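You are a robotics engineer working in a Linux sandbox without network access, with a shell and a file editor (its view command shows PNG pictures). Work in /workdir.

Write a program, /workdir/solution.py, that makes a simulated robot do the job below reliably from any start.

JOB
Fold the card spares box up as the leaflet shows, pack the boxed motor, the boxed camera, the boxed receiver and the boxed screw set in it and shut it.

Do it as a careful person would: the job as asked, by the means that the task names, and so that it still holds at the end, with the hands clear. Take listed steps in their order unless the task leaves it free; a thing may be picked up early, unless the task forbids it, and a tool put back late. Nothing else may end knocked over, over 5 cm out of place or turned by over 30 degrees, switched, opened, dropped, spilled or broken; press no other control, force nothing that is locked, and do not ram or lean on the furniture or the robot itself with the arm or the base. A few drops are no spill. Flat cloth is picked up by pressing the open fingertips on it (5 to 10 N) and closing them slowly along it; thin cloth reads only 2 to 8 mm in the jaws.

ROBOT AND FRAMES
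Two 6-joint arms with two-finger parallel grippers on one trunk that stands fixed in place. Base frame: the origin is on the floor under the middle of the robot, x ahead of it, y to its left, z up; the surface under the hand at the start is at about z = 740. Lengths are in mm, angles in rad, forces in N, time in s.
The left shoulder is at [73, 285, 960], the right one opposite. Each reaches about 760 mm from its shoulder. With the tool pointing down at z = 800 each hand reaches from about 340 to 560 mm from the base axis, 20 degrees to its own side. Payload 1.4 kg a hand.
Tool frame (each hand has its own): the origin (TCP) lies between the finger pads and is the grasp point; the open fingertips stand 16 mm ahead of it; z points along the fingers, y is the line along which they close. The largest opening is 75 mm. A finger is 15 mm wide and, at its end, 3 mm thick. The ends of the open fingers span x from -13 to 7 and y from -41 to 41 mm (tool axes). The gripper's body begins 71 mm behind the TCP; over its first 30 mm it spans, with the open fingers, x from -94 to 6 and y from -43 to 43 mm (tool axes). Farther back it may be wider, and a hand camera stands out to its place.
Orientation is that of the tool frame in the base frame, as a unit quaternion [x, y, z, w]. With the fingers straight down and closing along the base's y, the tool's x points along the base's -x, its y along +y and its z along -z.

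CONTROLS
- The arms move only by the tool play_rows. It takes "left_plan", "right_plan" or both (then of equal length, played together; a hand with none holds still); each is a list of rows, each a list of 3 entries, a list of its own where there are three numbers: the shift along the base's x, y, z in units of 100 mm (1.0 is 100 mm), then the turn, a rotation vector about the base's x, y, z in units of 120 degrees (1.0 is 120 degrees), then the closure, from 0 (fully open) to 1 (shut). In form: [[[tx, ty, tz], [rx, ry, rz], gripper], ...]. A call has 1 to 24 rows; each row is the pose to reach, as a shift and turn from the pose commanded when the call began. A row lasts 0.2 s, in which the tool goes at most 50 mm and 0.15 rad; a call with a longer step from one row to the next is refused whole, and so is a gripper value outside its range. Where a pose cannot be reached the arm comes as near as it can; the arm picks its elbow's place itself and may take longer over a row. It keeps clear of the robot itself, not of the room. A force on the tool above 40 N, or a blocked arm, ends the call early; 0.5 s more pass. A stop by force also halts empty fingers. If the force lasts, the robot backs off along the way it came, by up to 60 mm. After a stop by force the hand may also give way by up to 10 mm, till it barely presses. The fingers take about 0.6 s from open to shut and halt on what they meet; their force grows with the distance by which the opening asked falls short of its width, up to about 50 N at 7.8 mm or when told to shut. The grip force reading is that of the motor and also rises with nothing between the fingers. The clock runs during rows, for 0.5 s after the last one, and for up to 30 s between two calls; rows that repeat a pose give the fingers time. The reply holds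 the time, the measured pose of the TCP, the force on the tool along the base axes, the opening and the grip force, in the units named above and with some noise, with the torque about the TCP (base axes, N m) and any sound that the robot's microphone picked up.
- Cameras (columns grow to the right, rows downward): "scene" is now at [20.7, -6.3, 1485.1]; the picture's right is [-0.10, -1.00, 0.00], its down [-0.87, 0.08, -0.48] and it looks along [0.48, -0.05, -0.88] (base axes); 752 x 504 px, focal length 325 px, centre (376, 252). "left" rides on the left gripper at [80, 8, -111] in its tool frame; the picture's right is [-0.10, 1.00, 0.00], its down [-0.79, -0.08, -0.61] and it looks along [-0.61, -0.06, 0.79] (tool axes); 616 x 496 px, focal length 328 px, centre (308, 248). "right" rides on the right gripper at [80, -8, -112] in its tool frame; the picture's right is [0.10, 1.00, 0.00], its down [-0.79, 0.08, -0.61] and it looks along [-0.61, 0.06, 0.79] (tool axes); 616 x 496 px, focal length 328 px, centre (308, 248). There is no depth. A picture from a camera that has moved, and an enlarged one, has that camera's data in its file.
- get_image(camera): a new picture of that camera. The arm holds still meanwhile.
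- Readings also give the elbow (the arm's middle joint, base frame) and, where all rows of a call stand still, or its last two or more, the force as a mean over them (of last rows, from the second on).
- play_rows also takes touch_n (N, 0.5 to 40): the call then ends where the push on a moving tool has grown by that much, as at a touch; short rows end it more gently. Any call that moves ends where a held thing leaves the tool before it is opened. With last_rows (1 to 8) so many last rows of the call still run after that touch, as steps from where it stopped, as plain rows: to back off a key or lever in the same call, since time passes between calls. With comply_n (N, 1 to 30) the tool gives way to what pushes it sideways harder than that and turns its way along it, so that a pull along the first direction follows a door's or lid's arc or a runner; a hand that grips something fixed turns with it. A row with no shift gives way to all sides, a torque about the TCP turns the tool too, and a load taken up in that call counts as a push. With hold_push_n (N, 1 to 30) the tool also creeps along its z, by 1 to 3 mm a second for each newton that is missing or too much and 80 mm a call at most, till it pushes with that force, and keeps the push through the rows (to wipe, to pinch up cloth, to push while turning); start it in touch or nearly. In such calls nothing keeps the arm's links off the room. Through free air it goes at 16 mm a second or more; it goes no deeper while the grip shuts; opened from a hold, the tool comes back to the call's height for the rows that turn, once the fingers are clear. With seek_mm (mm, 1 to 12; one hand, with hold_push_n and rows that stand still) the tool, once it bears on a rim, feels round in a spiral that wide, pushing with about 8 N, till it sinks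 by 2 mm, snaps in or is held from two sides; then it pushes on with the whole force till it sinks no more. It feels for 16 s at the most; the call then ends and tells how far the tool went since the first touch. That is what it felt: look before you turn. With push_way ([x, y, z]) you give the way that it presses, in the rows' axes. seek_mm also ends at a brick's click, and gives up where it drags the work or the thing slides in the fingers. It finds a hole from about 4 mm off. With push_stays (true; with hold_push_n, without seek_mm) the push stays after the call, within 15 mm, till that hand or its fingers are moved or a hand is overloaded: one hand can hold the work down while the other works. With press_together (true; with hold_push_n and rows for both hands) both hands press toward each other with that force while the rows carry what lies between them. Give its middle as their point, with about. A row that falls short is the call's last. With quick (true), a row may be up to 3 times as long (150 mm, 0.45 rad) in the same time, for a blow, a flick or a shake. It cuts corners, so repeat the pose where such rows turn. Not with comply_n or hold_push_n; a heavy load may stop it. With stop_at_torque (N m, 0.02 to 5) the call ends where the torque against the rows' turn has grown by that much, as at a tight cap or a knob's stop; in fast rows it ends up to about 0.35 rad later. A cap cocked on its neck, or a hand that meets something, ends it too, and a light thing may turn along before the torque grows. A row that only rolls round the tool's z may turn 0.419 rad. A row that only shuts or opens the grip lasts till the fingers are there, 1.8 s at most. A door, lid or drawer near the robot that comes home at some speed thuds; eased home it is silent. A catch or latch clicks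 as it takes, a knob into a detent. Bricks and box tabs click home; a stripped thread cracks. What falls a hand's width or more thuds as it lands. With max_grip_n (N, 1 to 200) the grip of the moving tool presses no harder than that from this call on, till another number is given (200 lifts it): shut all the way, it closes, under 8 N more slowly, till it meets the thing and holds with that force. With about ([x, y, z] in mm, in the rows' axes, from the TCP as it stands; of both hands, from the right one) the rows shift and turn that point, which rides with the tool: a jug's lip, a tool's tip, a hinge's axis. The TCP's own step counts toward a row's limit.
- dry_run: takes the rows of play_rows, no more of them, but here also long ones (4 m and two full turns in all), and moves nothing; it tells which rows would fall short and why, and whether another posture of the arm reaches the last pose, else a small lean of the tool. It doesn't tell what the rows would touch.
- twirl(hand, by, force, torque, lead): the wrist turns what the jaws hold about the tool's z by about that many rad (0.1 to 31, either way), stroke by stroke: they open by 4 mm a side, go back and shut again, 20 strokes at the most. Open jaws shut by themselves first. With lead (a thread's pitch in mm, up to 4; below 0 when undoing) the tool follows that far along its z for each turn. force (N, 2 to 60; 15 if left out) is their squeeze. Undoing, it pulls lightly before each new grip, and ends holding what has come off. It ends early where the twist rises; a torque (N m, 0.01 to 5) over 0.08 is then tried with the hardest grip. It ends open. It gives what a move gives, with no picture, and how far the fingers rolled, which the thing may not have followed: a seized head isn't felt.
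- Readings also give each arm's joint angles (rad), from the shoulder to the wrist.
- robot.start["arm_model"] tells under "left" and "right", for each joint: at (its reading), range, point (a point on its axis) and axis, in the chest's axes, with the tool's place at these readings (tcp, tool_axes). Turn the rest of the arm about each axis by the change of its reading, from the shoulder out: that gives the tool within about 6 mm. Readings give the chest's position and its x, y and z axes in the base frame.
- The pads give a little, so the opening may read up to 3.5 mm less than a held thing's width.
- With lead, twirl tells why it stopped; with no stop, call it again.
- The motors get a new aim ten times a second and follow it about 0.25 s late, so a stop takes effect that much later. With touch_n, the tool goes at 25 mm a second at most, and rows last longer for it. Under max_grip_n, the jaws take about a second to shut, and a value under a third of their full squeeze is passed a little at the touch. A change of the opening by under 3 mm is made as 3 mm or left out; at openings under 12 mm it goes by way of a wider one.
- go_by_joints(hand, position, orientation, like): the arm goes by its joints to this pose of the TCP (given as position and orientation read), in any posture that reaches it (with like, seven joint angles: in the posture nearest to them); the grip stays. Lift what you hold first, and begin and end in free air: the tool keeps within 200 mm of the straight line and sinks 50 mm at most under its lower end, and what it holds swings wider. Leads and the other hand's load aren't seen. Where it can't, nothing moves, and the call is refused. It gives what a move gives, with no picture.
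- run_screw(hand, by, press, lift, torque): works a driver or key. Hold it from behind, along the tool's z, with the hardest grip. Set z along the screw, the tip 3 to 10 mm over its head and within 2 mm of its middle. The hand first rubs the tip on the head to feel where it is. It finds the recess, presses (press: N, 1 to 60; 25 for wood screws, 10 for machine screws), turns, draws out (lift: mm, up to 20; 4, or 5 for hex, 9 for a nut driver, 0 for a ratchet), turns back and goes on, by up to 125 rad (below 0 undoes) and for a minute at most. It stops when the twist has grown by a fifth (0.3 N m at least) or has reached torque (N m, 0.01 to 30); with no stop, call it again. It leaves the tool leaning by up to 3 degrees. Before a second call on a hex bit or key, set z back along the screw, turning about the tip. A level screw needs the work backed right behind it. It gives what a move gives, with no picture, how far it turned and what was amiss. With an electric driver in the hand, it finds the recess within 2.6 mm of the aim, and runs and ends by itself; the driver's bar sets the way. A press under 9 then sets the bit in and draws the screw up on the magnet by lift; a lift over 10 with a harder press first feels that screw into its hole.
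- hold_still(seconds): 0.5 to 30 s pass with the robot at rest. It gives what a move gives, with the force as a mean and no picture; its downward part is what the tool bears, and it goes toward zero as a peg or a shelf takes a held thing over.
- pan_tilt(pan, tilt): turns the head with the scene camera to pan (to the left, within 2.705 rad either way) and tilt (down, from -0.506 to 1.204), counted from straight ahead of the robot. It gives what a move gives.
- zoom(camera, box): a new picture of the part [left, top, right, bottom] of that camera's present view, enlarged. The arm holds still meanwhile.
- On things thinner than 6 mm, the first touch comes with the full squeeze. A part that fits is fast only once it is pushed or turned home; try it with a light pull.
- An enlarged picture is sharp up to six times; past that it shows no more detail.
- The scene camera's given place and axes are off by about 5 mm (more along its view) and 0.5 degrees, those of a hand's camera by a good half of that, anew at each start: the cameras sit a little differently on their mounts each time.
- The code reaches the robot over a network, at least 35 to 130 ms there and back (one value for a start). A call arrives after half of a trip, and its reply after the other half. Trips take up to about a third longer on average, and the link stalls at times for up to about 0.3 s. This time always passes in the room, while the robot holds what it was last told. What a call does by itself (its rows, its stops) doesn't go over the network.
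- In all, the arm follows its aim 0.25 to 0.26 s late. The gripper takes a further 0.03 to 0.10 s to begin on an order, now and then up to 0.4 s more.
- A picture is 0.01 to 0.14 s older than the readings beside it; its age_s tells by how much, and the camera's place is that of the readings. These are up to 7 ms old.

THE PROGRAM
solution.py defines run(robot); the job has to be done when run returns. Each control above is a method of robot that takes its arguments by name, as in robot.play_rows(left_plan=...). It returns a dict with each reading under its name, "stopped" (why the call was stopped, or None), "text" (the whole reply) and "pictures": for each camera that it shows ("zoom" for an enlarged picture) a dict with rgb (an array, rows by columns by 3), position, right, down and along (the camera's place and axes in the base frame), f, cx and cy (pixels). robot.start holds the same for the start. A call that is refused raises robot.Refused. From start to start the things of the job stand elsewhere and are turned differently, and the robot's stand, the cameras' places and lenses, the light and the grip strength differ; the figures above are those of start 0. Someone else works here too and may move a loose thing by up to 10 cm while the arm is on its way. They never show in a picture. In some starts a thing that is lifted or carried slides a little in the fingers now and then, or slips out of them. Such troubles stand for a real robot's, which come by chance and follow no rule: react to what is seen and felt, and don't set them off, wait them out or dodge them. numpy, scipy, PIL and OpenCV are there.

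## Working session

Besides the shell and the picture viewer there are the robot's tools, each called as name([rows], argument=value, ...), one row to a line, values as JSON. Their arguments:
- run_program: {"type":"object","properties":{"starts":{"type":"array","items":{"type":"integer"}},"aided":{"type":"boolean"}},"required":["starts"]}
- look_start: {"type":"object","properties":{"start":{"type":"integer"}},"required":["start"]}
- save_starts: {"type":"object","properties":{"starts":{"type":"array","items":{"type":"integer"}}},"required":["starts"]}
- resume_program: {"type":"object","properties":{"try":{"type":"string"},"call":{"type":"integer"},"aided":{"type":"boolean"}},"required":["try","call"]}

Start 0 reads:
t: 0.0
left_position: [272.8, -3.4, 954.3]
left_orientation: [0.009, 1.0, 0.0, 0.008]
left_force: [0.1, 0.6, 0.2]
left_torque: [-0.03, 0.0, 0.0]
left_width: 75.0
left_finger_force: 0.1
left_joint angles: [0.874, 0.485, 0.0, 1.319, 1.326, 1.581, 0.857]
left_elbow: [152.0, 190.0, 1193.1]
right_position: [310.7, -245.3, 1005.5]
right_orientation: [-0.003, 1.0, 0.003, 0.003]
right_force: [-0.5, 0.3, -0.5]
right_torque: [0.0, 0.0, -0.03]
right_width: 75.0
right_finger_force: 0.1
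right_joint angles: [0.18, 0.103, 0.0, 1.616, 1.417, 1.564, 0.175]
right_elbow: [105.8, -290.8, 1223.2]
chest position: [0.2, 0.0, 960.0]
chest axes: [[1.0, 0.0, 0.0], [0.0, 1.0, 0.0], [0.0, 0.0, 1.0]]
head pan, tilt: [-0.096, 1.068]
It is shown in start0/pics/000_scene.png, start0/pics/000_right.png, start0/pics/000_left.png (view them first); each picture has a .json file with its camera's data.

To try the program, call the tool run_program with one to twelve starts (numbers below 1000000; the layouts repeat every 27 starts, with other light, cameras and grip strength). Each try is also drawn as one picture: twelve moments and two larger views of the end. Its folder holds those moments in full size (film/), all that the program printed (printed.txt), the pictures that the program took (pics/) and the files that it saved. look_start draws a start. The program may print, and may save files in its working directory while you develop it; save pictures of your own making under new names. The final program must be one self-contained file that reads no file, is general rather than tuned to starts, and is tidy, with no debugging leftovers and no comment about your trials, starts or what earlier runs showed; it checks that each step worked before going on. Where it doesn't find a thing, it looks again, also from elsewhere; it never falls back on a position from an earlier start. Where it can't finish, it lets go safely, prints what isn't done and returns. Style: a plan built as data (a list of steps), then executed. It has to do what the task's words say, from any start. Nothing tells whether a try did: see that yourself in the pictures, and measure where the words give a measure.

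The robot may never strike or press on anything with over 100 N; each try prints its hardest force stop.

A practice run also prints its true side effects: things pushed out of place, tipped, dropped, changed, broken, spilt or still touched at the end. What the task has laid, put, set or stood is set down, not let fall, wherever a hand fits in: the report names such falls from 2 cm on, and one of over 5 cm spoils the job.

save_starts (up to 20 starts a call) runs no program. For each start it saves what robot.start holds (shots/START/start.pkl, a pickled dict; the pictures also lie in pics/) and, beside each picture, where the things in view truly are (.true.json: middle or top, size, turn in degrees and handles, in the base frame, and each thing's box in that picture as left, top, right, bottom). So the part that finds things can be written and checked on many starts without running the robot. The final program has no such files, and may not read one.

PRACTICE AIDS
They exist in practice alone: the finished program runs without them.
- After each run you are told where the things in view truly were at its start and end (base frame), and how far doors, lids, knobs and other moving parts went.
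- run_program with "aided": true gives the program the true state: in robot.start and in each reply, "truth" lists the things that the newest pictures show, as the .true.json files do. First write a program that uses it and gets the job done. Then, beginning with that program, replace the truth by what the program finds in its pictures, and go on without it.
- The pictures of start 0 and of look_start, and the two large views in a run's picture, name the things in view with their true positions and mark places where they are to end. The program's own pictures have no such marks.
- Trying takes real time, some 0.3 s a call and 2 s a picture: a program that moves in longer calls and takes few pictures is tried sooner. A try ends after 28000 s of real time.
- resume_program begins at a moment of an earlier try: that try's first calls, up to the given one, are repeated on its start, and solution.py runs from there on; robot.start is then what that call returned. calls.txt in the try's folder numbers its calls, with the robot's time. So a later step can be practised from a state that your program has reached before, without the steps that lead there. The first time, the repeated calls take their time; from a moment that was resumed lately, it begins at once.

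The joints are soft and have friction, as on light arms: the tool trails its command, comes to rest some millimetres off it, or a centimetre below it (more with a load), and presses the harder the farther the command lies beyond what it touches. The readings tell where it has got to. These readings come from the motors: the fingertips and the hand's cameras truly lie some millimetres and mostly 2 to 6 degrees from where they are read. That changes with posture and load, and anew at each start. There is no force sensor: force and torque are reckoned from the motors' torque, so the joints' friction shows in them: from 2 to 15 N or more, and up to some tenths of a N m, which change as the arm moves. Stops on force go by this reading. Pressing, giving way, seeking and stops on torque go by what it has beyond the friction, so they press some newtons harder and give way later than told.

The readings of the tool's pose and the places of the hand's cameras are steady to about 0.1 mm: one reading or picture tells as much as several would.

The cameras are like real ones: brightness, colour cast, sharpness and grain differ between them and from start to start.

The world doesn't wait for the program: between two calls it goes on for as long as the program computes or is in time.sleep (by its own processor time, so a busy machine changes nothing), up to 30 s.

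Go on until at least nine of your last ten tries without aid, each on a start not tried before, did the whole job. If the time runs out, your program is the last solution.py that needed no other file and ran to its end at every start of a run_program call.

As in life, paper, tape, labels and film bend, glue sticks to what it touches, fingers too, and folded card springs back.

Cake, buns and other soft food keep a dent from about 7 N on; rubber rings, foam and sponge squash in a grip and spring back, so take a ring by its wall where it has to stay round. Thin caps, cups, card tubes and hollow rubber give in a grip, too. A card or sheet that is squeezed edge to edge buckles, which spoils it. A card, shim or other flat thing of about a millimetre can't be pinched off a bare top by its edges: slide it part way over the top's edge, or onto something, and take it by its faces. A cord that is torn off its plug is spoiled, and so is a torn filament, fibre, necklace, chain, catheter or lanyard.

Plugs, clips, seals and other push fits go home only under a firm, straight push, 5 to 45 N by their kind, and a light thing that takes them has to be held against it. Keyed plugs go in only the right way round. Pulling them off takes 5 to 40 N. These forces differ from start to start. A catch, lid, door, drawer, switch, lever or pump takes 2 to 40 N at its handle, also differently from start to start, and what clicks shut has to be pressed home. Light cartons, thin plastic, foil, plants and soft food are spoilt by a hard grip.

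```bash
cd /workdir; ls -laR . | head -50; cat start0/pics/*.json; nproc; free -g; python3 -V
```

```text
.:
total 16
drwxr-xr-x  4 agent agent 4096 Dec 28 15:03 .
drwxr-xr-x 22 root  root  4096 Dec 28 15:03 ..
drwxr-xr-x  2 agent agent 4096 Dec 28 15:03 pics
drwxr-xr-x  3 agent agent 4096 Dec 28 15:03 start0

./pics:
total 8
drwxr-xr-x 2 agent agent 4096 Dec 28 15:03 .
drwxr-xr-x 4 agent agent 4096 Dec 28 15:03 ..

./start0:
total 12
drwxr-xr-x 3 agent agent 4096 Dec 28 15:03 .
drwxr-xr-x 4 agent agent 4096 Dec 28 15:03 ..
drwxr-xr-x 2 agent agent 4096 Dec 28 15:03 pics

./start0/pics:
total 1540
drwxr-xr-x 2 agent agent   4096 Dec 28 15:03 .
drwxr-xr-x 3 agent agent   4096 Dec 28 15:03 ..
-rw-r--r-- 1 agent agent    193 Jan  1  1970 000_left.json
-rw-r--r-- 1 agent agent 479808 Jan  1  1970 000_left.png
-rw-r--r-- 1 agent agent    196 Jan  1  1970 000_right.json
-rw-r--r-- 1 agent agent 478100 Jan  1  1970 000_right.png
-rw-r--r-- 1 agent agent    192 Jan  1  1970 000_scene.json
-rw-r--r-- 1 agent agent 589943 Jan  1  1970 000_scene.png
{"position": [191.9, 6.8, 1064.6], "right": [0.1144, 0.9935, 0.0004], "down": [0.7768, -0.0897, 0.6233], "along": [0.6193, -0.071, -0.782], "f": 327.8, "cx": 308.0, "cy": 248.0, "age_s": 0.018}{"position": [231.5, -255.8, 1116.3], "right": [-0.103, 0.9946, 0.0078], "down": [0.7847, 0.0764, 0.6152], "along": [0.6112, 0.0695, -0.7884], "f": 327.8, "cx": 308.0, "cy": 248.0, "age_s": 0.025}{"position": [20.7, -6.3, 1485.1], "right": [-0.095, -0.9955, 0.0], "down": [-0.872, 0.0832, -0.4824], "along": [0.4802, -0.0458, -0.876], "f": 324.6, "cx": 376.0, "cy": 252.0, "age_s": 0.041}2
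               total        used        free      shared  buff/cache   available
Mem:               3           0           3           0           0           3
Swap:              0           0           0
Python 3.13.15
```

View /workdir/start0/pics/000_scene.png

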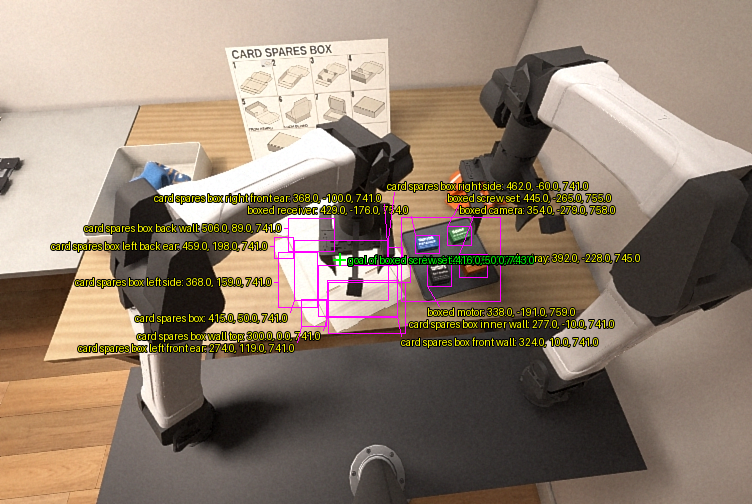

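View /workdir/start0/pics/000_right.png

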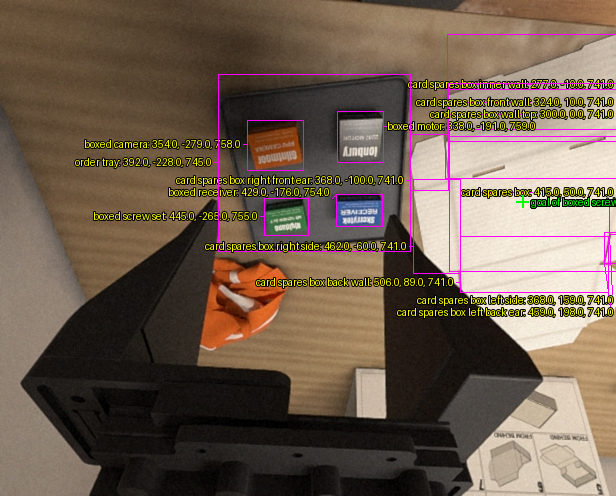

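View /workdir/start0/pics/000_left.png

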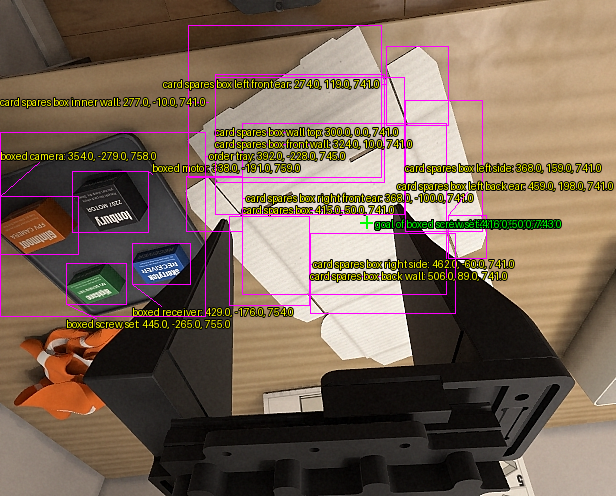

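save_starts(starts=[0,1,2,3,4,5,6,7,8,9,10,11,12,13,14,15,16,17,18,19])

```text
shots/0: start.pkl, pics/000_scene.true.json, pics/000_right.true.json, pics/000_left.true.json
shots/1: start.pkl, pics/000_scene.true.json, pics/000_right.true.json, pics/000_left.true.json
shots/2: start.pkl, pics/000_scene.true.json, pics/000_right.true.json, pics/000_left.true.json
shots/3: start.pkl, pics/000_scene.true.json, pics/000_right.true.json, pics/000_left.true.json
shots/4: start.pkl, pics/000_scene.true.json, pics/000_right.true.json, pics/000_left.true.json
shots/5: start.pkl, pics/000_scene.true.json, pics/000_right.true.json, pics/000_left.true.json
shots/6: start.pkl, pics/000_scene.true.json, pics/000_right.true.json, pics/000_left.true.json
shots/7: start.pkl, pics/000_scene.true.json, pics/000_right.true.json, pics/000_left.true.json
shots/8: start.pkl, pics/000_scene.true.json, pics/000_right.true.json, pics/000_left.true.json
shots/9: start.pkl, pics/000_scene.true.json, pics/000_right.true.json, pics/000_left.true.json
shots/10: start.pkl, pics/000_scene.true.json, pics/000_right.true.json, pics/000_left.true.json
shots/11: start.pkl, pics/000_scene.true.json, pics/000_right.true.json, pics/000_left.true.json
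shots/12: start.pkl, pics/000_scene.true.json, pics/000_right.true.json, pics/000_left.true.json
shots/13: start.pkl, pics/000_scene.true.json, pics/000_right.true.json, pics/000_left.true.json
shots/14: start.pkl, pics/000_scene.true.json, pics/000_right.true.json, pics/000_left.true.json
shots/15: start.pkl, pics/000_scene.true.json, pics/000_right.true.json, pics/000_left.true.json
shots/16: start.pkl, pics/000_scene.true.json, pics/000_right.true.json, pics/000_left.true.json
shots/17: start.pkl, pics/000_scene.true.json, pics/000_right.true.json, pics/000_left.true.json
shots/18: start.pkl, pics/000_scene.true.json, pics/000_right.true.json, pics/000_left.true.json
shots/19: start.pkl, pics/000_scene.true.json, pics/000_right.true.json, pics/000_left.true.json
```

save_starts(starts=[20,21,22,23,24,25,26])

```text
shots/20: start.pkl, pics/000_scene.true.json, pics/000_right.true.json, pics/000_left.true.json
shots/21: start.pkl, pics/000_scene.true.json, pics/000_right.true.json, pics/000_left.true.json
shots/22: start.pkl, pics/000_scene.true.json, pics/000_right.true.json, pics/000_left.true.json
shots/23: start.pkl, pics/000_scene.true.json, pics/000_right.true.json, pics/000_left.true.json
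shots/24: start.pkl, pics/000_scene.true.json, pics/000_right.true.json, pics/000_left.true.json
shots/25: start.pkl, pics/000_scene.true.json, pics/000_right.true.json, pics/000_left.true.json
shots/26: start.pkl, pics/000_scene.true.json, pics/000_right.true.json, pics/000_left.true.json
```

```bash
cd /workdir; ls shots/0 shots/0/pics; python3 -c "
import json
for c in ['scene','left','right']:
    d=json.load(open('shots/0/pics/000_%s.true.json'%c))
    print(c, type(d))
    for t in (d if isinstance(d,list) else d.items()): print('  ',t)
"; python3 -c "
import pickle
d=pickle.load(open('shots/0/start.pkl','rb'))
for k,v in d.items():
    if k!='pictures': print(k,':',v)
print({k:{a:(b.shape if hasattr(b,'shape') else b) for a,b in v.items()} for k,v in d['pictures'].items()})
"
```

```text
shots/0:
pics
start.pkl

shots/0/pics:
000_left.json
000_left.png
000_left.true.json
000_right.json
000_right.png
000_right.true.json
000_scene.json
000_scene.png
000_scene.true.json
scene <class 'dict'>
   ('time_s', 0.0)
   ('things', [{'name': 'card spares box', 'centre': [415.0, 50.0, 741.0], 'size': [193.0, 153.0, 3.0], 'yaw': -67.0, 'tilt': 0, 'foot_top_z': [740.0, 743.0], 'box': [294, 240, 388, 300]}, {'name': 'boxed motor', 'centre': [338.0, -191.0, 759.0], 'size': [44.0, 44.0, 30.0], 'yaw': -84.0, 'tilt': 0, 'foot_top_z': [744.0, 774.0], 'box': [427, 262, 451, 286]}, {'name': 'card spares box inside', 'top': [416.0, 50.0, 743.0], 'size': [166.0, 116.0], 'yaw': -67.0}, {'name': 'boxed camera', 'centre': [354.0, -279.0, 758.0], 'size': [52.0, 38.0, 28.0], 'yaw': -76.0, 'tilt': 0, 'foot_top_z': [744.0, 772.0], 'box': [459, 254, 487, 277]}, {'name': 'boxed receiver', 'centre': [429.0, -176.0, 754.0], 'size': [54.0, 34.0, 20.0], 'yaw': -83.0, 'tilt': 0, 'foot_top_z': [744.0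, 764.0], 'box': [415, 235, 439, 253]}, {'name': 'boxed screw set', 'centre': [445.0, -265.0, 755.0], 'size': [48.0, 34.0, 22.0], 'yaw': -76.0, 'tilt': 0, 'foot_top_z': [744.0, 766.0], 'box': [447, 226, 471, 245]}, {'name': 'card spares box inner wall', 'centre': [277.0, -10.0, 741.0], 'handles': [[264.0, -15.0, 741.0]], 'moves': 'turns', 'axis': [-0.39, 0.92, 0.0], 'pivot': [297.0, -1.0, 741.0], 'now': 0.0, 'shut_open': [90.0, 0.0], 'box': [328, 282, 405, 333]}, {'name': 'card spares box wall top', 'centre': [300.0, 0.0, 741.0], 'moves': 'turns', 'axis': [-0.39, 0.92, 0.0], 'pivot': [303.0, 2.0, 741.0], 'now': -0.0, 'shut_open': [90.0, 0.0], 'box': [327, 280, 397, 317]}, {'name': 'card spares box front wall', 'centre': [324.0, 10.0, 741.0], 'moves': 'turns', 'axis': [-0.39, 0.92, 0.0], 'pivot': [345.0, 19.0, 741.0], 'now': -0.0, 'shut_open': [90.0, 0.0], 'box': [318, 265, 397, 316]}, {'name': 'card spares box left front ear', 'centre': [274.0, 119.0, 741.0], 'handles': [[258.0, 102.0, 741.0]], 'moves': 'turns', 'axis': [-0.39, 0.92, 0.0], 'pivot': [300.0, 131.0, 741.0], 'now': -0.0, 'shut_open': [90.0, 0.0], 'box': [301, 299, 326, 326]}, {'name': 'card spares box right front ear', 'centre': [368.0, -100.0, 741.0], 'handles': [[346.0, -105.0, 741.0]], 'moves': 'turns', 'axis': [-0.39, 0.92, 0.0], 'pivot': [395.0, -89.0, 741.0], 'now': -0.0, 'shut_open': [90.0, 0.0], 'box': [388, 257, 410, 282]}, {'name': 'card spares box left side', 'centre': [368.0, 159.0, 741.0], 'moves': 'turns', 'axis': [0.92, 0.39, 0.0], 'pivot': [377.0, 138.0, 741.0], 'now': 0.0, 'shut_open': [90.0, 0.0], 'box': [278, 252, 317, 307]}, {'name': 'order tray', 'centre': [392.0, -228.0, 745.0], 'size': [200.0, 200.0, 10.0], 'yaw': -80.0, 'tilt': 0, 'foot_top_z': [740.0, 750.0], 'box': [401, 217, 500, 301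]}, {'name': 'card spares box right side', 'centre': [462.0, -60.0, 741.0], 'moves': 'turns', 'axis': [-0.92, -0.39, 0.0], 'pivot': [453.0, -39.0, 741.0], 'now': 0.0, 'shut_open': [90.0, 0.0], 'box': [387, 247, 402, 264]}, {'name': 'card spares box back wall', 'centre': [506.0, 89.0, 741.0], 'moves': 'turns', 'axis': [0.39, -0.92, 0.0], 'pivot': [485.0, 80.0, 741.0], 'now': -0.0, 'shut_open': [90.0, 0.0], 'box': [288, 218, 334, 251]}, {'name': 'card spares box left back ear', 'centre': [459.0, 198.0, 741.0], 'handles': [[480.0, 197.0, 741.0]], 'moves': 'turns', 'axis': [0.39, -0.92, 0.0], 'pivot': [435.0, 189.0, 741.0], 'now': 0.0, 'shut_open': [90.0, 0.0], 'box': [274, 237, 293, 258]}])
left <class 'dict'>
   ('time_s', 0.0)
   ('things', [{'name': 'card spares box', 'centre': [415.0, 50.0, 741.0], 'size': [193.0, 153.0, 3.0], 'yaw': -67.0, 'tilt': 0, 'foot_top_z': [740.0, 743.0], 'box': [242, 123, 446, 294]}, {'name': 'boxed motor', 'centre': [338.0, -191.0, 759.0], 'size': [44.0, 44.0, 30.0], 'yaw': -84.0, 'tilt': 0, 'foot_top_z': [744.0, 774.0], 'box': [72, 171, 148, 232]}, {'name': 'card spares box inside', 'top': [416.0, 50.0, 743.0], 'size': [166.0, 116.0], 'yaw': -67.0}, {'name': 'boxed camera', 'centre': [354.0, -279.0, 758.0], 'size': [52.0, 38.0, 28.0], 'yaw': -76.0, 'tilt': 0, 'foot_top_z': [744.0, 772.0], 'box': [0, 196, 78, 254]}, {'name': 'boxed receiver', 'centre': [429.0, -176.0, 754.0], 'size': [54.0, 34.0, 20.0], 'yaw': -83.0, 'tilt': 0, 'foot_top_z': [744.0, 764.0], 'box': [132, 243, 190, 284]}, {'name': 'boxed screw set', 'centre': [445.0, -265.0, 755.0], 'size': [48.0, 34.0, 22.0], 'yaw': -76.0, 'tilt': 0, 'foot_top_z': [744.0, 766.0], 'box': [66, 263, 126, 304]}, {'name': 'card spares box inner wall', 'centre': [277.0, -10.0, 741.0], 'handles': [[264.0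, -15.0, 741.0]], 'moves': 'turns', 'axis': [-0.39, 0.92, 0.0], 'pivot': [297.0, -1.0, 741.0], 'now': 0.0, 'shut_open': [90.0, 0.0], 'box': [188, 25, 381, 177]}, {'name': 'card spares box wall top', 'centre': [300.0, 0.0, 741.0], 'moves': 'turns', 'axis': [-0.39, 0.92, 0.0], 'pivot': [303.0, 2.0, 741.0], 'now': -0.0, 'shut_open': [90.0, 0.0], 'box': [215, 74, 384, 182]}, {'name': 'card spares box front wall', 'centre': [324.0, 10.0, 741.0], 'moves': 'turns', 'axis': [-0.39, 0.92, 0.0], 'pivot': [345.0, 19.0, 741.0], 'now': -0.0, 'shut_open': [90.0, 0.0], 'box': [215, 77, 404, 214]}, {'name': 'card spares box left front ear', 'centre': [274.0, 119.0, 741.0], 'handles': [[258.0, 102.0, 741.0]], 'moves': 'turns', 'axis': [-0.39, 0.92, 0.0], 'pivot': [300.0, 131.0, 741.0], 'now': -0.0, 'shut_open': [90.0, 0.0], 'box': [386, 46, 448, 125]}, {'name': 'card spares box right front ear', 'centre': [368.0, -100.0, 741.0], 'handles': [[346.0, -105.0, 741.0]], 'moves': 'turns', 'axis': [-0.39, 0.92, 0.0], 'pivot': [395.0, -89.0, 741.0], 'now': -0.0, 'shut_open': [90.0, 0.0], 'box': [186, 176, 242, 231]}, {'name': 'card spares box left side', 'centre': [368.0, 159.0, 741.0], 'moves': 'turns', 'axis': [0.92, 0.39, 0.0], 'pivot': [377.0, 138.0, 741.0], 'now': 0.0, 'shut_open': [90.0, 0.0], 'box': [405, 100, 482, 231]}, {'name': 'order tray', 'centre': [392.0, -228.0, 745.0], 'size': [200.0, 200.0, 10.0], 'yaw': -80.0, 'tilt': 0, 'foot_top_z': [740.0, 750.0], 'box': [0, 132, 205, 316]}, {'name': 'card spares box right side', 'centre': [462.0, -60.0, 741.0], 'moves': 'turns', 'axis': [-0.92, -0.39, 0.0], 'pivot': [453.0, -39.0, 741.0], 'now': 0.0, 'shut_open': [90.0, 0.0], 'box': [229, 216, 309, 305]}, {'name': 'card spares box back wall', 'centre': [506.0, 89.0, 741.0], 'moves': 'turns',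 'axis': [0.39, -0.92, 0.0], 'pivot': [485.0, 80.0, 741.0], 'now': -0.0, 'shut_open': [90.0, 0.0], 'box': [310, 233, 455, 313]}, {'name': 'card spares box left back ear', 'centre': [459.0, 198.0, 741.0], 'handles': [[480.0, 197.0, 741.0]], 'moves': 'turns', 'axis': [0.39, -0.92, 0.0], 'pivot': [435.0, 189.0, 741.0], 'now': 0.0, 'shut_open': [90.0, 0.0], 'box': [448, 215, 486, 258]}])
right <class 'dict'>
   ('time_s', 0.0)
   ('things', [{'name': 'card spares box', 'centre': [415.0, 50.0, 741.0], 'size': [193.0, 153.0, 3.0], 'yaw': -67.0, 'tilt': 0, 'foot_top_z': [740.0, 743.0], 'box': [449, 129, 616, 271]}, {'name': 'boxed motor', 'centre': [338.0, -191.0, 759.0], 'size': [44.0, 44.0, 30.0], 'yaw': -84.0, 'tilt': 0, 'foot_top_z': [744.0, 774.0], 'box': [337, 111, 383, 162]}, {'name': 'card spares box inside', 'top': [416.0, 50.0, 743.0], 'size': [166.0, 116.0], 'yaw': -67.0}, {'name': 'boxed camera', 'centre': [354.0, -279.0, 758.0], 'size': [52.0, 38.0, 28.0], 'yaw': -76.0, 'tilt': 0, 'foot_top_z': [744.0, 772.0], 'box': [247, 120, 303, 170]}, {'name': 'boxed receiver', 'centre': [429.0, -176.0, 754.0], 'size': [54.0, 34.0, 20.0], 'yaw': -83.0, 'tilt': 0, 'foot_top_z': [744.0, 764.0], 'box': [336, 194, 382, 226]}, {'name': 'boxed screw set', 'centre': [445.0, -265.0, 755.0], 'size': [48.0, 34.0, 22.0], 'yaw': -76.0, 'tilt': 0, 'foot_top_z': [744.0, 766.0], 'box': [264, 198, 308, 235]}, {'name': 'card spares box inner wall', 'centre': [277.0, -10.0, 741.0], 'handles': [[264.0, -15.0, 741.0]], 'moves': 'turns', 'axis': [-0.39, 0.92, 0.0], 'pivot': [297.0, -1.0, 741.0], 'now': 0.0, 'shut_open': [90.0, 0.0], 'box': [447, 34, 616, 136]}, {'name': 'card spares box wall top', 'centre': [300.0, 0.0, 741.0], 'moves': 'turns', 'axis': [-0.39, 0.92, 0.0], 'pivot': [303.0, 2.0, 741.0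], 'now': -0.0, 'shut_open': [90.0, 0.0], 'box': [448, 83, 616, 141]}, {'name': 'card spares box front wall', 'centre': [324.0, 10.0, 741.0], 'moves': 'turns', 'axis': [-0.39, 0.92, 0.0], 'pivot': [345.0, 19.0, 741.0], 'now': -0.0, 'shut_open': [90.0, 0.0], 'box': [445, 89, 616, 178]}, {'name': 'card spares box left front ear', 'centre': [274.0, 119.0, 741.0], 'handles': [[258.0, 102.0, 741.0]], 'moves': 'turns', 'axis': [-0.39, 0.92, 0.0], 'pivot': [300.0, 131.0, 741.0], 'now': -0.0, 'shut_open': [90.0, 0.0]}, {'name': 'card spares box right front ear', 'centre': [368.0, -100.0, 741.0], 'handles': [[346.0, -105.0, 741.0]], 'moves': 'turns', 'axis': [-0.39, 0.92, 0.0], 'pivot': [395.0, -89.0, 741.0], 'now': -0.0, 'shut_open': [90.0, 0.0], 'box': [410, 134, 448, 190]}, {'name': 'card spares box left side', 'centre': [368.0, 159.0, 741.0], 'moves': 'turns', 'axis': [0.92, 0.39, 0.0], 'pivot': [377.0, 138.0, 741.0], 'now': 0.0, 'shut_open': [90.0, 0.0], 'box': [609, 203, 616, 234]}, {'name': 'order tray', 'centre': [392.0, -228.0, 745.0], 'size': [200.0, 200.0, 10.0], 'yaw': -80.0, 'tilt': 0, 'foot_top_z': [740.0, 750.0], 'box': [218, 74, 410, 251]}, {'name': 'card spares box right side', 'centre': [462.0, -60.0, 741.0], 'moves': 'turns', 'axis': [-0.92, -0.39, 0.0], 'pivot': [453.0, -39.0, 741.0], 'now': 0.0, 'shut_open': [90.0, 0.0], 'box': [413, 179, 460, 273]}, {'name': 'card spares box back wall', 'centre': [506.0, 89.0, 741.0], 'moves': 'turns', 'axis': [0.39, -0.92, 0.0], 'pivot': [485.0, 80.0, 741.0], 'now': -0.0, 'shut_open': [90.0, 0.0], 'box': [460, 236, 608, 292]}, {'name': 'card spares box left back ear', 'centre': [459.0, 198.0, 741.0], 'handles': [[480.0, 197.0, 741.0]], 'moves': 'turns', 'axis': [0.39, -0.92, 0.0], 'pivot': [435.0, 189.0, 741.0], 'now': 0.0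, 'shut_open': [90.0, 0.0], 'box': [604, 232, 616, 263]}])
stopped : None
text : t: 0.0
left_position: [272.8, -3.4, 954.3]
left_orientation: [0.009, 1.0, 0.0, 0.008]
left_force: [0.1, 0.6, 0.2]
left_torque: [-0.03, 0.0, 0.0]
left_width: 75.0
left_finger_force: 0.1
left_joint angles: [0.874, 0.485, 0.0, 1.319, 1.326, 1.581, 0.857]
left_elbow: [152.0, 190.0, 1193.1]
right_position: [310.7, -245.3, 1005.5]
right_orientation: [-0.003, 1.0, 0.003, 0.003]
right_force: [-0.5, 0.3, -0.5]
right_torque: [0.0, 0.0, -0.03]
right_width: 75.0
right_finger_force: 0.1
right_joint angles: [0.18, 0.103, 0.0, 1.616, 1.417, 1.564, 0.175]
right_elbow: [105.8, -290.8, 1223.2]
chest position: [0.2, 0.0, 960.0]
chest axes: [[1.0, 0.0, 0.0], [0.0, 1.0, 0.0], [0.0, 0.0, 1.0]]
head pan, tilt: [-0.096, 1.068]
t : 0.0
left_position : [272.8, -3.4, 954.3]
left_orientation : [0.009, 1.0, 0.0, 0.008]
left_force : [0.1, 0.6, 0.2]
left_torque : [-0.03, 0.0, 0.0]
left_width : 75.0
left_finger_force : 0.1
left_joint angles : [0.874, 0.485, 0.0, 1.319, 1.326, 1.581, 0.857]
left_elbow : [152.0, 190.0, 1193.1]
right_position : [310.7, -245.3, 1005.5]
right_orientation : [-0.003, 1.0, 0.003, 0.003]
right_force : [-0.5, 0.3, -0.5]
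right_torque : [0.0, 0.0, -0.03]
right_width : 75.0
right_finger_force : 0.1
right_joint angles : [0.18, 0.103, 0.0, 1.616, 1.417, 1.564, 0.175]
right_elbow : [105.8, -290.8, 1223.2]
chest position : [0.2, 0.0, 960.0]
chest axes : [[1.0, 0.0, 0.0], [0.0, 1.0, 0.0], [0.0, 0.0, 1.0]]
head pan, tilt : [-0.096, 1.068]
arm_model : {'left': {'at': [0.87441, 0.4859, 0.00017, 1.31895, 1.3261, 1.58197, 0.85748], 'range': [[-2.58309, 3.01942], [-1.53589, 2.05949], [0.0, 0.0], [0.03491, 3.05433], [-1.53589, 1.53589], [0.03491, 3.10669], [-2.05949, 2.05949]], 'point': [[60.0, 300.0, -40.9], [72.8, 284.6, 0.0], [72.8, 284.6, 0.0], [151.9, 190.1, 233.4], [313.7, -3.4, 235.0], [339.6, -34.3, 161.4], [314.8, -4.1, 125.7]], 'axis': [[0.0, 0.0, -1.0], [0.7672, 0.6415, 0.0], [0.0, 0.0, 0.0], [0.7672, 0.6415, 0.0], [0.7672, 0.6415, 0.0], [0.6414, -0.7671, 0.0107], [-0.0155, 0.001, 0.9999]], 'slides': [False, False, False, False, False, False, False], 'tcp': [272.8, -3.5, -5.9], 'tool_axes': [[-0.9997, 0.0168, -0.0155], [0.0168, 0.9999, -0.0008], [0.0155, -0.001, -0.9999]]}, 'right': {'at': [0.18047, 0.10332, 0.0, 1.61565, 1.41703, 1.56399, 0.17488], 'range': [[-2.58309, 3.01942], [-1.53589, 2.05949], [0.0, 0.0], [0.03491, 3.05433], [-1.53589, 1.53589], [0.03491, 3.10669], [-2.05949, 2.05949]], 'point': [[60.0, -300.0, -40.9], [79.7, -296.4, 0.0], [79.7, -296.4, 0.0], [106.5, -291.5, 262.6], [353.5, -246.4, 285.8], [392.8, -239.3, 212.0], [354.1, -246.1, 176.5]], 'axis': [[0.0, 0.0, 1.0], [-0.1796, 0.9837, 0.0], [0.0, 0.0, 0.0], [-0.1796, 0.9837, 0.0], [-0.1796, 0.9837, 0.0], [-0.9837, -0.1795, -0.0058], [0.0044, 0.0078, -1.0]], 'slides': [False, False, False, False, False, False, False], 'tcp': [310.7, -245.3, 45.3], 'tool_axes': [[-1.0, -0.0057, -0.0045], [-0.0057, 1.0, 0.0078], [0.0044, 0.0078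, -1.0]]}}
{'scene': {'position': (3,), 'right': (3,), 'down': (3,), 'along': (3,), 'f': 324.6, 'cx': 376.0, 'cy': 252.0, 'age_s': 0.041, 'rgb': (504, 752, 3)}, 'right': {'position': (3,), 'right': (3,), 'down': (3,), 'along': (3,), 'f': 327.8, 'cx': 308.0, 'cy': 248.0, 'age_s': 0.025, 'rgb': (496, 616, 3)}, 'left': {'position': (3,), 'right': (3,), 'down': (3,), 'along': (3,), 'f': 327.8, 'cx': 308.0, 'cy': 248.0, 'age_s': 0.018, 'rgb': (496, 616, 3)}}
```

```bash
cd /workdir; python3 -c "
import json,pickle
for s in range(27):
    T={}
    for c in ['scene','left','right']:
        d=json.load(open('shots/%d/pics/000_%s.true.json'%(s,c)))
        for t in d['things']: T[t['name']]=t
    b=T['card spares box']; tr=T.get('order tray',{})
    st=pickle.load(open('shots/%d/start.pkl'%s,'rb'))
    print(s,b['centre'][:3],b['size'],b['yaw'],T['card spares box inside']['size'],'tray',tr.get('centre'),tr.get('yaw'),'ch',st['chest position'],len(T))
"
python3 -c "
from PIL import Image
W=Image.new('RGB',(376*5,252*6))
for s in range(27):
    W.paste(Image.open('/workdir/shots/%d/pics/000_scene.png'%s).resize((376,252)),((s%5)*376,(s//5)*252))
W.save('/workdir/pics/all_scene.png')
"
```

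```text
0 [415.0, 50.0, 741.0] [193.0, 153.0, 3.0] -67.0 [166.0, 116.0] tray [392.0, -228.0, 745.0] -80.0 ch [0.2, 0.0, 960.0] 16
1 [364.0, 94.0, 741.0] [193.0, 153.0, 3.0] -83.0 [166.0, 116.0] tray [337.0, -191.0, 745.0] -92.0 ch [-0.1, -0.0, 959.9] 16
2 [474.0, 155.0, 741.0] [193.0, 153.0, 3.0] -65.0 [166.0, 116.0] tray [443.0, -159.0, 745.0] -86.0 ch [0.1, -0.1, 960.0] 16
3 [448.0, 151.0, 741.0] [193.0, 153.0, 3.0] -94.0 [166.0, 116.0] tray [372.0, -103.0, 745.0] -89.0 ch [-0.1, 0.1, 960.2] 16
4 [415.0, 190.0, 741.0] [193.0, 153.0, 3.0] -98.0 [166.0, 116.0] tray [371.0, -114.0, 745.0] -90.0 ch [0.1, 0.1, 960.0] 16
5 [397.0, 174.0, 741.0] [193.0, 153.0, 3.0] -80.0 [166.0, 116.0] tray [326.0, -94.0, 745.0] -89.0 ch [-0.1, 0.0, 959.9] 16
6 [437.0, 150.0, 741.0] [193.0, 153.0, 3.0] -70.0 [166.0, 116.0] tray [400.0, -132.0, 745.0] -98.0 ch [0.1, 0.0, 960.1] 16
7 [456.0, 159.0, 741.0] [193.0, 153.0, 3.0] -121.0 [166.0, 116.0] tray [399.0, -124.0, 745.0] -88.0 ch [0.0, -0.2, 960.0] 16
8 [455.0, 180.0, 741.0] [193.0, 153.0, 3.0] -101.0 [166.0, 116.0] tray [393.0, -92.0, 745.0] -92.0 ch [-0.1, 0.1, 960.1] 16
9 [368.0, 89.0, 741.0] [193.0, 153.0, 3.0] -88.0 [166.0, 116.0] tray [265.0, -185.0, 745.0] -96.0 ch [0.1, -0.2, 960.0] 16
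10 [328.0, 172.0, 741.0] [193.0, 153.0, 3.0] -120.0 [166.0, 116.0] tray [276.0, -98.0, 745.0] -98.0 ch [-0.0, 0.0, 960.0] 16
11 [358.0, 63.0, 741.0] [193.0, 153.0, 3.0] -81.0 [166.0, 116.0] tray [290.0, -207.0, 745.0] -89.0 ch [-0.1, 0.0, 960.0] 16
12 [375.0, 120.0, 741.0] [193.0, 153.0, 3.0] -112.0 [166.0, 116.0] tray [315.0, -164.0, 745.0] -77.0 ch [0.1, 0.1, 960.0] 16
13 [395.0, 168.0, 741.0] [193.0, 153.0, 3.0] -79.0 [166.0, 116.0] tray [348.0, -101.0, 745.0] -87.0 ch [-0.1, 0.0, 960.1] 16
14 [431.0, 114.0, 741.0] [193.0, 153.0, 3.0] -85.0 [166.0, 116.0] tray [364.0, -141.0, 745.0] -89.0 ch [-0.1, 0.2, 960.3] 16
15 [432.0, 197.0, 741.0] [193.0, 153.0, 3.0] -103.0 [166.0, 116.0] tray [384.0, -130.0, 745.0] -85.0 ch [-0.1, -0.1, 959.9] 16
16 [453.0, 171.0, 741.0] [193.0, 153.0, 3.0] -73.0 [166.0, 116.0] tray [407.0, -116.0, 745.0] -92.0 ch [0.1, -0.1, 960.1] 16
17 [386.0, 141.0, 741.0] [193.0, 153.0, 3.0] -112.0 [166.0, 116.0] tray [331.0, -174.0, 745.0] -84.0 ch [-0.1, -0.0, 959.9] 16
18 [478.0, 155.0, 741.0] [193.0, 153.0, 3.0] -83.0 [166.0, 116.0] tray [442.0, -136.0, 745.0] -92.0 ch [0.1, -0.0, 960.1] 16
19 [456.0, 191.0, 741.0] [193.0, 153.0, 3.0] -72.0 [166.0, 116.0] tray [393.0, -104.0, 745.0] -97.0 ch [0.1, 0.2, 960.2] 16
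20 [363.0, 84.0, 741.0] [193.0, 153.0, 3.0] -64.0 [166.0, 116.0] tray [265.0, -198.0, 745.0] -84.0 ch [-0.2, 0.2, 960.0] 16
21 [414.0, 203.0, 741.0] [193.0, 153.0, 3.0] -99.0 [166.0, 116.0] tray [324.0, -89.0, 745.0] -97.0 ch [-0.0, -0.2, 960.1] 16
22 [454.0, 147.0, 741.0] [193.0, 153.0, 3.0] -114.0 [166.0, 116.0] tray [378.0, -129.0, 745.0] -73.0 ch [0.1, -0.1, 960.1] 16
23 [451.0, 51.0, 741.0] [193.0, 153.0, 3.0] -94.0 [166.0, 116.0] tray [376.0, -211.0, 745.0] -103.0 ch [0.1, 0.1, 960.1] 16
24 [415.0, 155.0, 741.0] [193.0, 153.0, 3.0] -78.0 [166.0, 116.0] tray [348.0, -158.0, 745.0] -87.0 ch [-0.1, 0.1, 959.8] 16
25 [390.0, 115.0, 741.0] [193.0, 153.0, 3.0] -105.0 [166.0, 116.0] tray [348.0, -148.0, 745.0] -89.0 ch [-0.0, -0.2, 959.8] 16
26 [423.0, 204.0, 741.0] [193.0, 153.0, 3.0] -96.0 [166.0, 116.0] tray [386.0, -124.0, 745.0] -96.0 ch [0.2, -0.0, 960.1] 16
```

View /workdir/pics/all_scene.png

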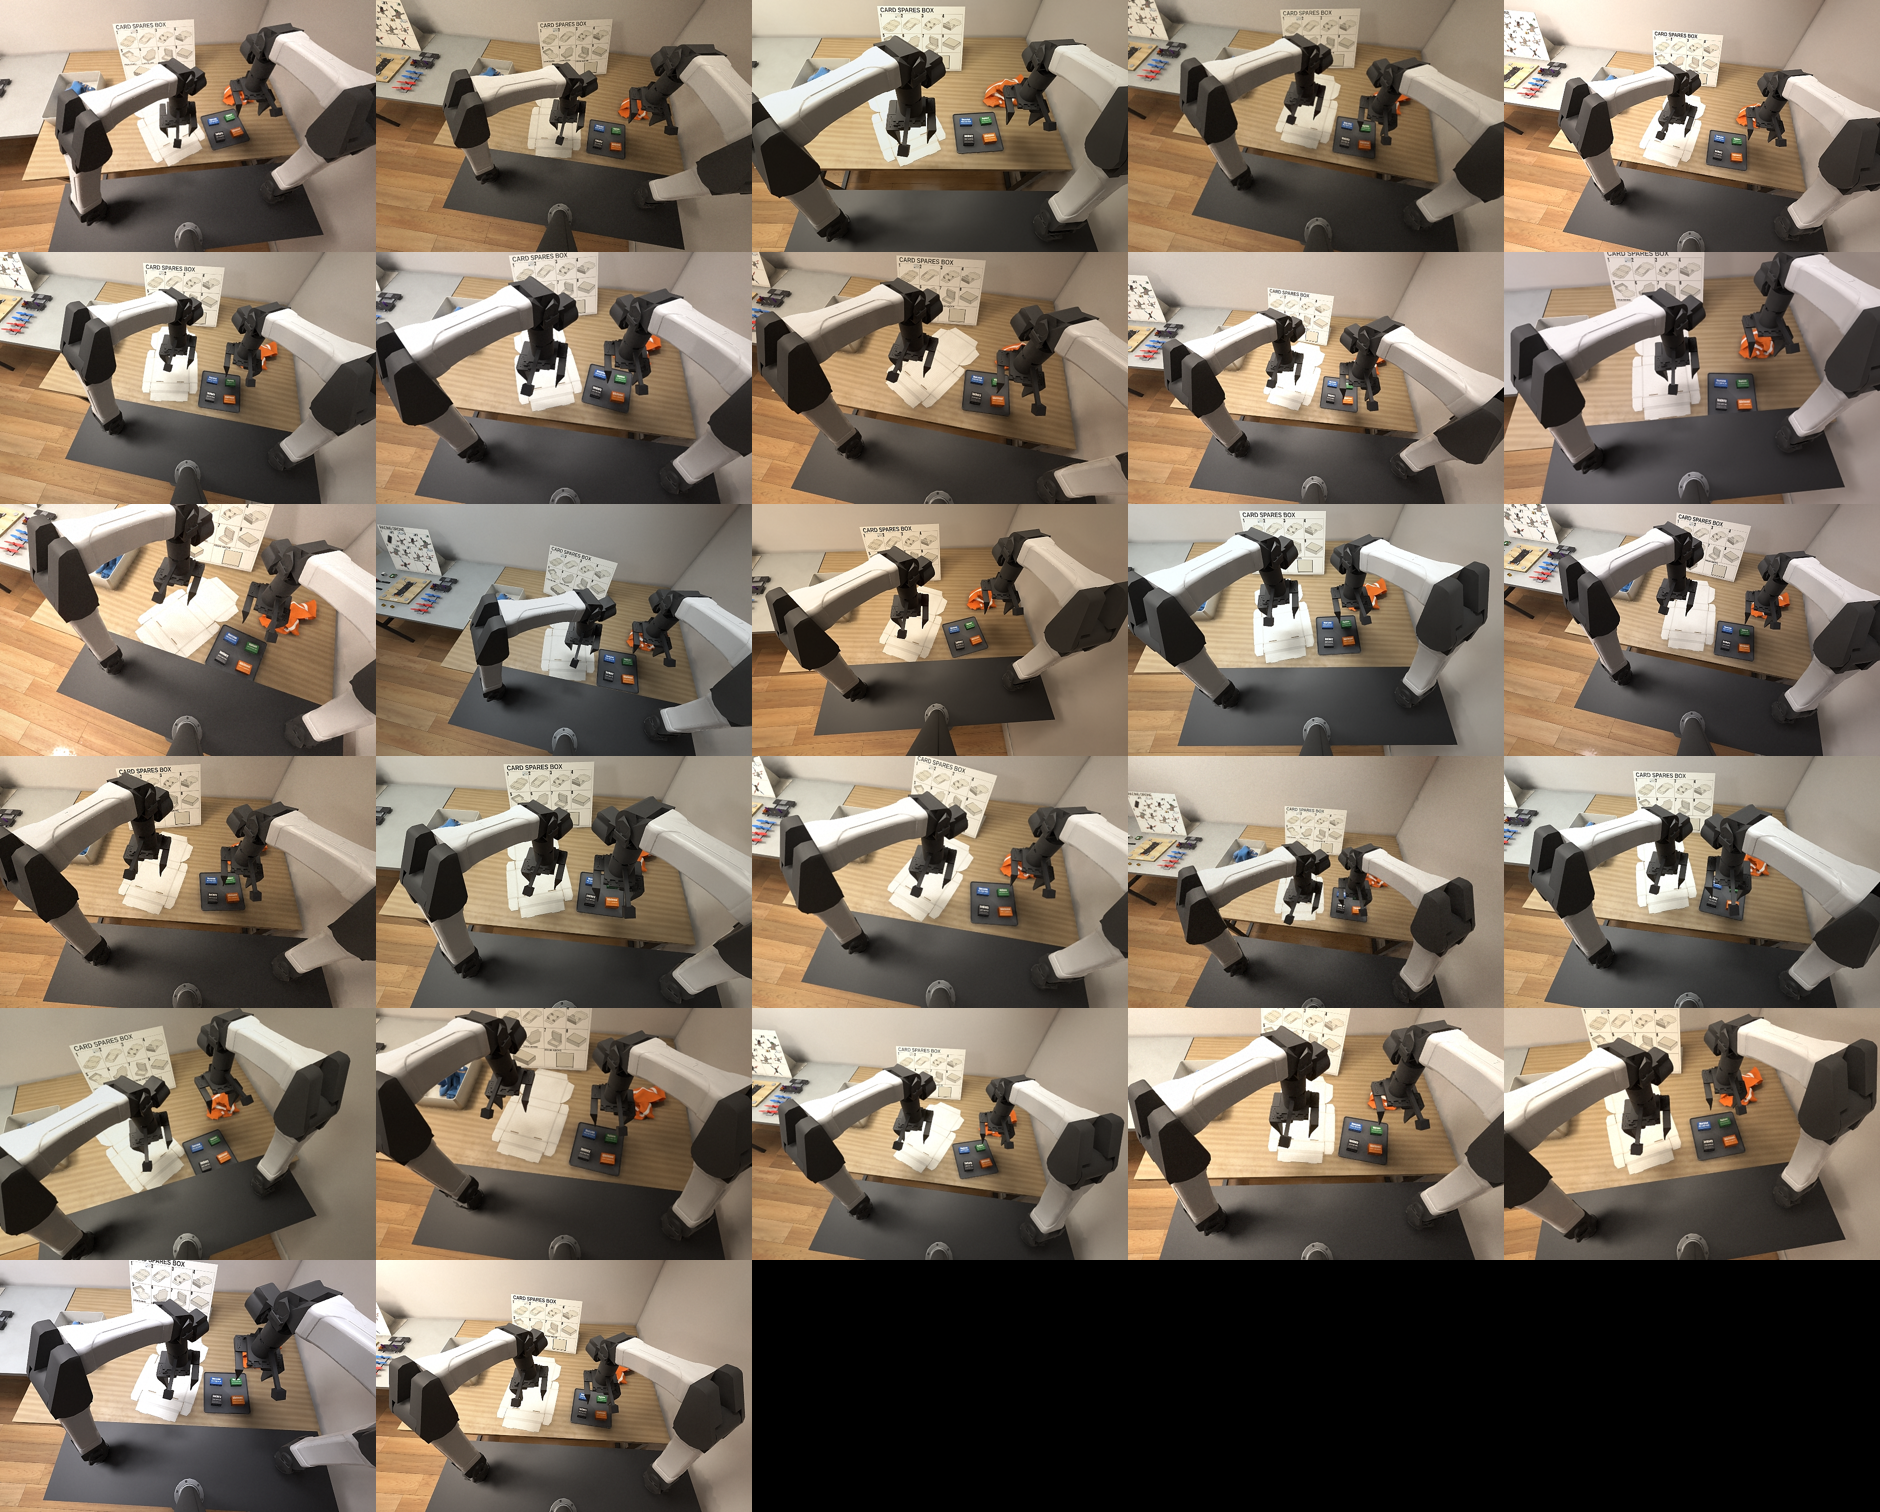

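```bash
cd /workdir; cat > solution.py <<'EOF'
import numpy as np, json
def run(robot):
    s=robot.start
    n=10
    L=np.array([300,330,1000])-np.array(s['left_position']); R=np.array([300,-330,1000])-np.array(s['right_position'])
    r=robot.play_rows(left_plan=[[list(L/100*(i+1)/n),[0,0,0],0] for i in range(n)],right_plan=[[list(R/100*(i+1)/n),[0,0,0],0] for i in range(n)])
    print(r['text']); print(r.keys(), r['pictures'].keys())
    r=robot.get_image(camera='scene')
    for t in r['truth']['things'] if isinstance(r['truth'],dict) else r['truth']: print(t)
    robot.zoom(camera='scene',box=[215,30,405,180])
    robot.zoom(camera='scene',box=[220,50,320,110])
    robot.zoom(camera='scene',box=[300,45,400,105])
    robot.zoom(camera='scene',box=[225,85,325,145])
    robot.zoom(camera='scene',box=[300,80,400,140])
    robot.zoom(camera='scene',box=[235,115,335,175])
    robot.zoom(camera='scene',box=[300,110,400,170])
    robot.zoom(camera='scene',box=[210,150,510,350])
EOF
```

```text
(no output)
```

run_program(starts=[0], aided=true)

```text
start 0: the program ran to its end; ended at 4 s after 10 calls; force stops 0; side effects: none; picture: runs/003_start0/film.png
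truly, at the start (base frame, mm): card spares box middle [415.0, 50.0, 741.0], turned -67.0 degrees; boxed motor middle [338.0, -191.0, 759.0], turned -84.0 degrees; card spares box inside top [416.0, 50.0, 743.0], turned -67.0 degrees; boxed camera middle [354.0, -279.0, 758.0], turned -76.0 degrees; boxed receiver middle [429.0, -176.0, 754.0], turned -83.0 degrees; boxed screw set middle [445.0, -265.0, 755.0], turned -76.0 degrees; card spares box inner wall middle [277.0, -10.0, 741.0], turned to 0.0 degrees (shut 90.0, open 0.0); card spares box wall top middle [300.0, 0.0, 741.0], turned to -0.0 degrees (shut 90.0, open 0.0); card spares box front wall middle [324.0, 10.0, 741.0], turned to -0.0 degrees (shut 90.0, open 0.0); card spares box left front ear middle [274.0, 119.0, 741.0], turned to -0.0 degrees (shut 90.0, open 0.0); card spares box right front ear middle [368.0, -100.0, 741.0], turned to -0.0 degrees (shut 90.0, open 0.0); card spares box left side middle [368.0, 159.0, 741.0], turned to 0.0 degrees (shut 90.0, open 0.0); order tray middle [392.0, -228.0, 745.0], turned -80.0 degrees; card spares box right side middle [462.0, -60.0, 741.0], turned to 0.0 degrees (shut 90.0, open 0.0); card spares box back wall middle [506.0, 89.0, 741.0], turned to -0.0 degrees (shut 90.0, open 0.0); card spares box left back ear middle [459.0, 198.0, 741.0], turned to 0.0 degrees (shut 90.0, open 0.0)
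truly, at the end (base frame, mm): card spares box middle [415.0, 50.0, 741.0], turned -67.0 degrees; boxed motor middle [338.0, -191.0, 759.0], turned -84.0 degrees; card spares box inside top [416.0, 50.0, 743.0], turned -67.0 degrees; boxed camera middle [354.0, -279.0, 758.0], turned -76.0 degrees; boxed receiver middle [429.0, -176.0, 754.0], turned -83.0 degrees; boxed screw set middle [445.0, -265.0, 755.0], turned -76.0 degrees; order tray middle [392.0, -228.0, 745.0], turned -80.0 degrees; card spares box left side middle [368.0, 159.0, 741.0], turned to 0.0 degrees (shut 90.0, open 0.0); card spares box left back ear middle [459.0, 198.0, 741.0], turned to 0.0 degrees (shut 90.0, open 0.0); card spares box left front ear middle [274.0, 119.0, 741.0], turned to -0.0 degrees (shut 90.0, open 0.0); card spares box right front ear middle [368.0, -100.0, 741.0], turned to -0.0 degrees (shut 90.0, open 0.0); card spares box left lid wing middle [552.0, 227.0, 741.0], turned to 0.0 degrees (shut 90.0, open 0.0); landing pad middle [607.0, -363.0, 764.0], its own corners [[616.0, -369.0, 741.0], [533.0, -275.0, 750.0], [596.0, -312.0, 830.0], [711.0, -477.0, 741.0]], 19% lying open; card spares box right side middle [462.0, -60.0, 741.0], turned to 0.0 degrees (shut 90.0, open 0.0); card spares box back wall middle [506.0, 89.0, 741.0], turned to -0.0 degrees (shut 90.0, open 0.0); card spares box inner wall middle [277.0, -10.0, 741.0], turned to 0.0 degrees (shut 90.0, open 0.0)
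truly, parts that move: card spares box inner wall turns from 90 (shut) to 0 (open) degrees: 0 at the start, 0 to 0 on the way, 0 at the end; card spares box wall top turns from 90 (shut) to 0 (open) degrees: -0 at the start, -0 to -0 on the way, -0 at the end; card spares box front wall turns from 90 (shut) to 0 (open) degrees: -0 at the start, -0 to -0 on the way, -0 at the end; card spares box left front ear turns from 90 (shut) to 0 (open) degrees: -0 at the start, -0 to -0 on the way, -0 at the end; card spares box right front ear turns from 90 (shut) to 0 (open) degrees: -0 at the start, -0 to -0 on the way, -0 at the end; card spares box left side turns from 90 (shut) to 0 (open) degrees: 0 at the start, 0 to 0 on the way, 0 at the end; card spares box right side turns from 90 (shut) to 0 (open) degrees: 0 at the start, 0 to 0 on the way, 0 at the end; card spares box back wall turns from 90 (shut) to 0 (open) degrees: -0 at the start, -0 to -0 on the way, -0 at the end
 758.0], 'size': [52.0, 38.0, 28.0], 'yaw': -76.0, 'tilt': 0, 'foot_top_z': [744.0, 772.0]}
{'name': 'boxed receiver', 'centre': [429.0, -176.0, 754.0], 'size': [54.0, 34.0, 20.0], 'yaw': -83.0, 'tilt': 0, 'foot_top_z': [744.0, 764.0]}
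{'name': 'boxed screw set', 'centre': [445.0, -265.0, 755.0], 'size': [48.0, 34.0, 22.0], 'yaw': -76.0, 'tilt': 0, 'foot_top_z': [744.0, 766.0]}
{'name': 'order tray', 'centre': [392.0, -228.0, 745.0], 'size': [200.0, 200.0, 10.0], 'yaw': -80.0, 'tilt': 0, 'foot_top_z': [740.0, 750.0]}
{'name': 'card spares box left side', 'centre': [368.0, 159.0, 741.0], 'moves': 'turns', 'axis': [0.92, 0.39, 0.0], 'pivot': [377.0, 138.0, 741.0], 'now': 0.0, 'shut_open': [90.0, 0.0]}
{'name': 'card spares box left back ear', 'centre': [459.0, 198.0, 741.0], 'handles': [[480.0, 197.0, 741.0]], 'moves': 'turns', 'axis': [0.39, -0.92, 0.0], 'pivot': [435.0, 189.0, 741.0], 'now': 0.0, 'shut_open': [90.0, 0.0]}
{'name': 'card spares box left front ear', 'centre': [274.0, 119.0, 741.0], 'handles': [[258.0, 102.0, 741.0]], 'moves': 'turns', 'axis': [-0.39, 0.92, 0.0], 'pivot': [300.0, 131.0, 741.0], 'now': -0.0, 'shut_open': [90.0, 0.0]}
{'name': 'card spares box right front ear', 'centre': [368.0, -100.0, 741.0], 'handles': [[346.0, -105.0, 741.0]], 'moves': 'turns', 'axis': [-0.39, 0.92, 0.0], 'pivot': [395.0, -89.0, 741.0], 'now': -0.0, 'shut_open': [90.0, 0.0]}
{'name': 'card spares box left lid wing', 'centre': [552.0, 227.0, 741.0], 'handles': [[557.0, 242.0, 741.0]], 'moves': 'turns', 'axis': [0.92, 0.39, 0.0], 'pivot': [556.0, 210.0, 741.0], 'now': 0.0, 'shut_open': [90.0, 0.0]}
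{'name': 'landing pad', 'centre': [607.0, -363.0, 764.0], 'corners': [[523.0, -298.0, 753.0], [631.0, -475.0, 777.0], [736.0, -466.0, 755.0], [567.0, -254.0, 741.0]], 'top_z': 830.0, 'own_corners': [[616.0, -369.0, 741.0], [533.0, -275.0, 750.0], [596.0, -312.0, 830.0], [711.0, -477.0, 741.0]], 'lies_open': 0.19}
{'name': 'card spares box right side', 'centre': [462.0, -60.0, 741.0], 'moves': 'turns', 'axis': [-0.92, -0.39, 0.0], 'pivot': [453.0, -39.0, 741.0], 'now': 0.0, 'shut_open': [90.0, 0.0]}
{'name': 'card spares box back wall', 'centre': [506.0, 89.0, 741.0], 'moves': 'turns', 'axis': [0.39, -0.92, 0.0], 'pivot': [485.0, 80.0, 741.0], 'now': -0.0, 'shut_open': [90.0, 0.0]}
{'name': 'card spares box front wall', 'centre': [324.0, 10.0, 741.0], 'moves': 'turns', 'axis': [-0.39, 0.92, 0.0], 'pivot': [345.0, 19.0, 741.0], 'now': -0.0, 'shut_open': [90.0, 0.0]}
```

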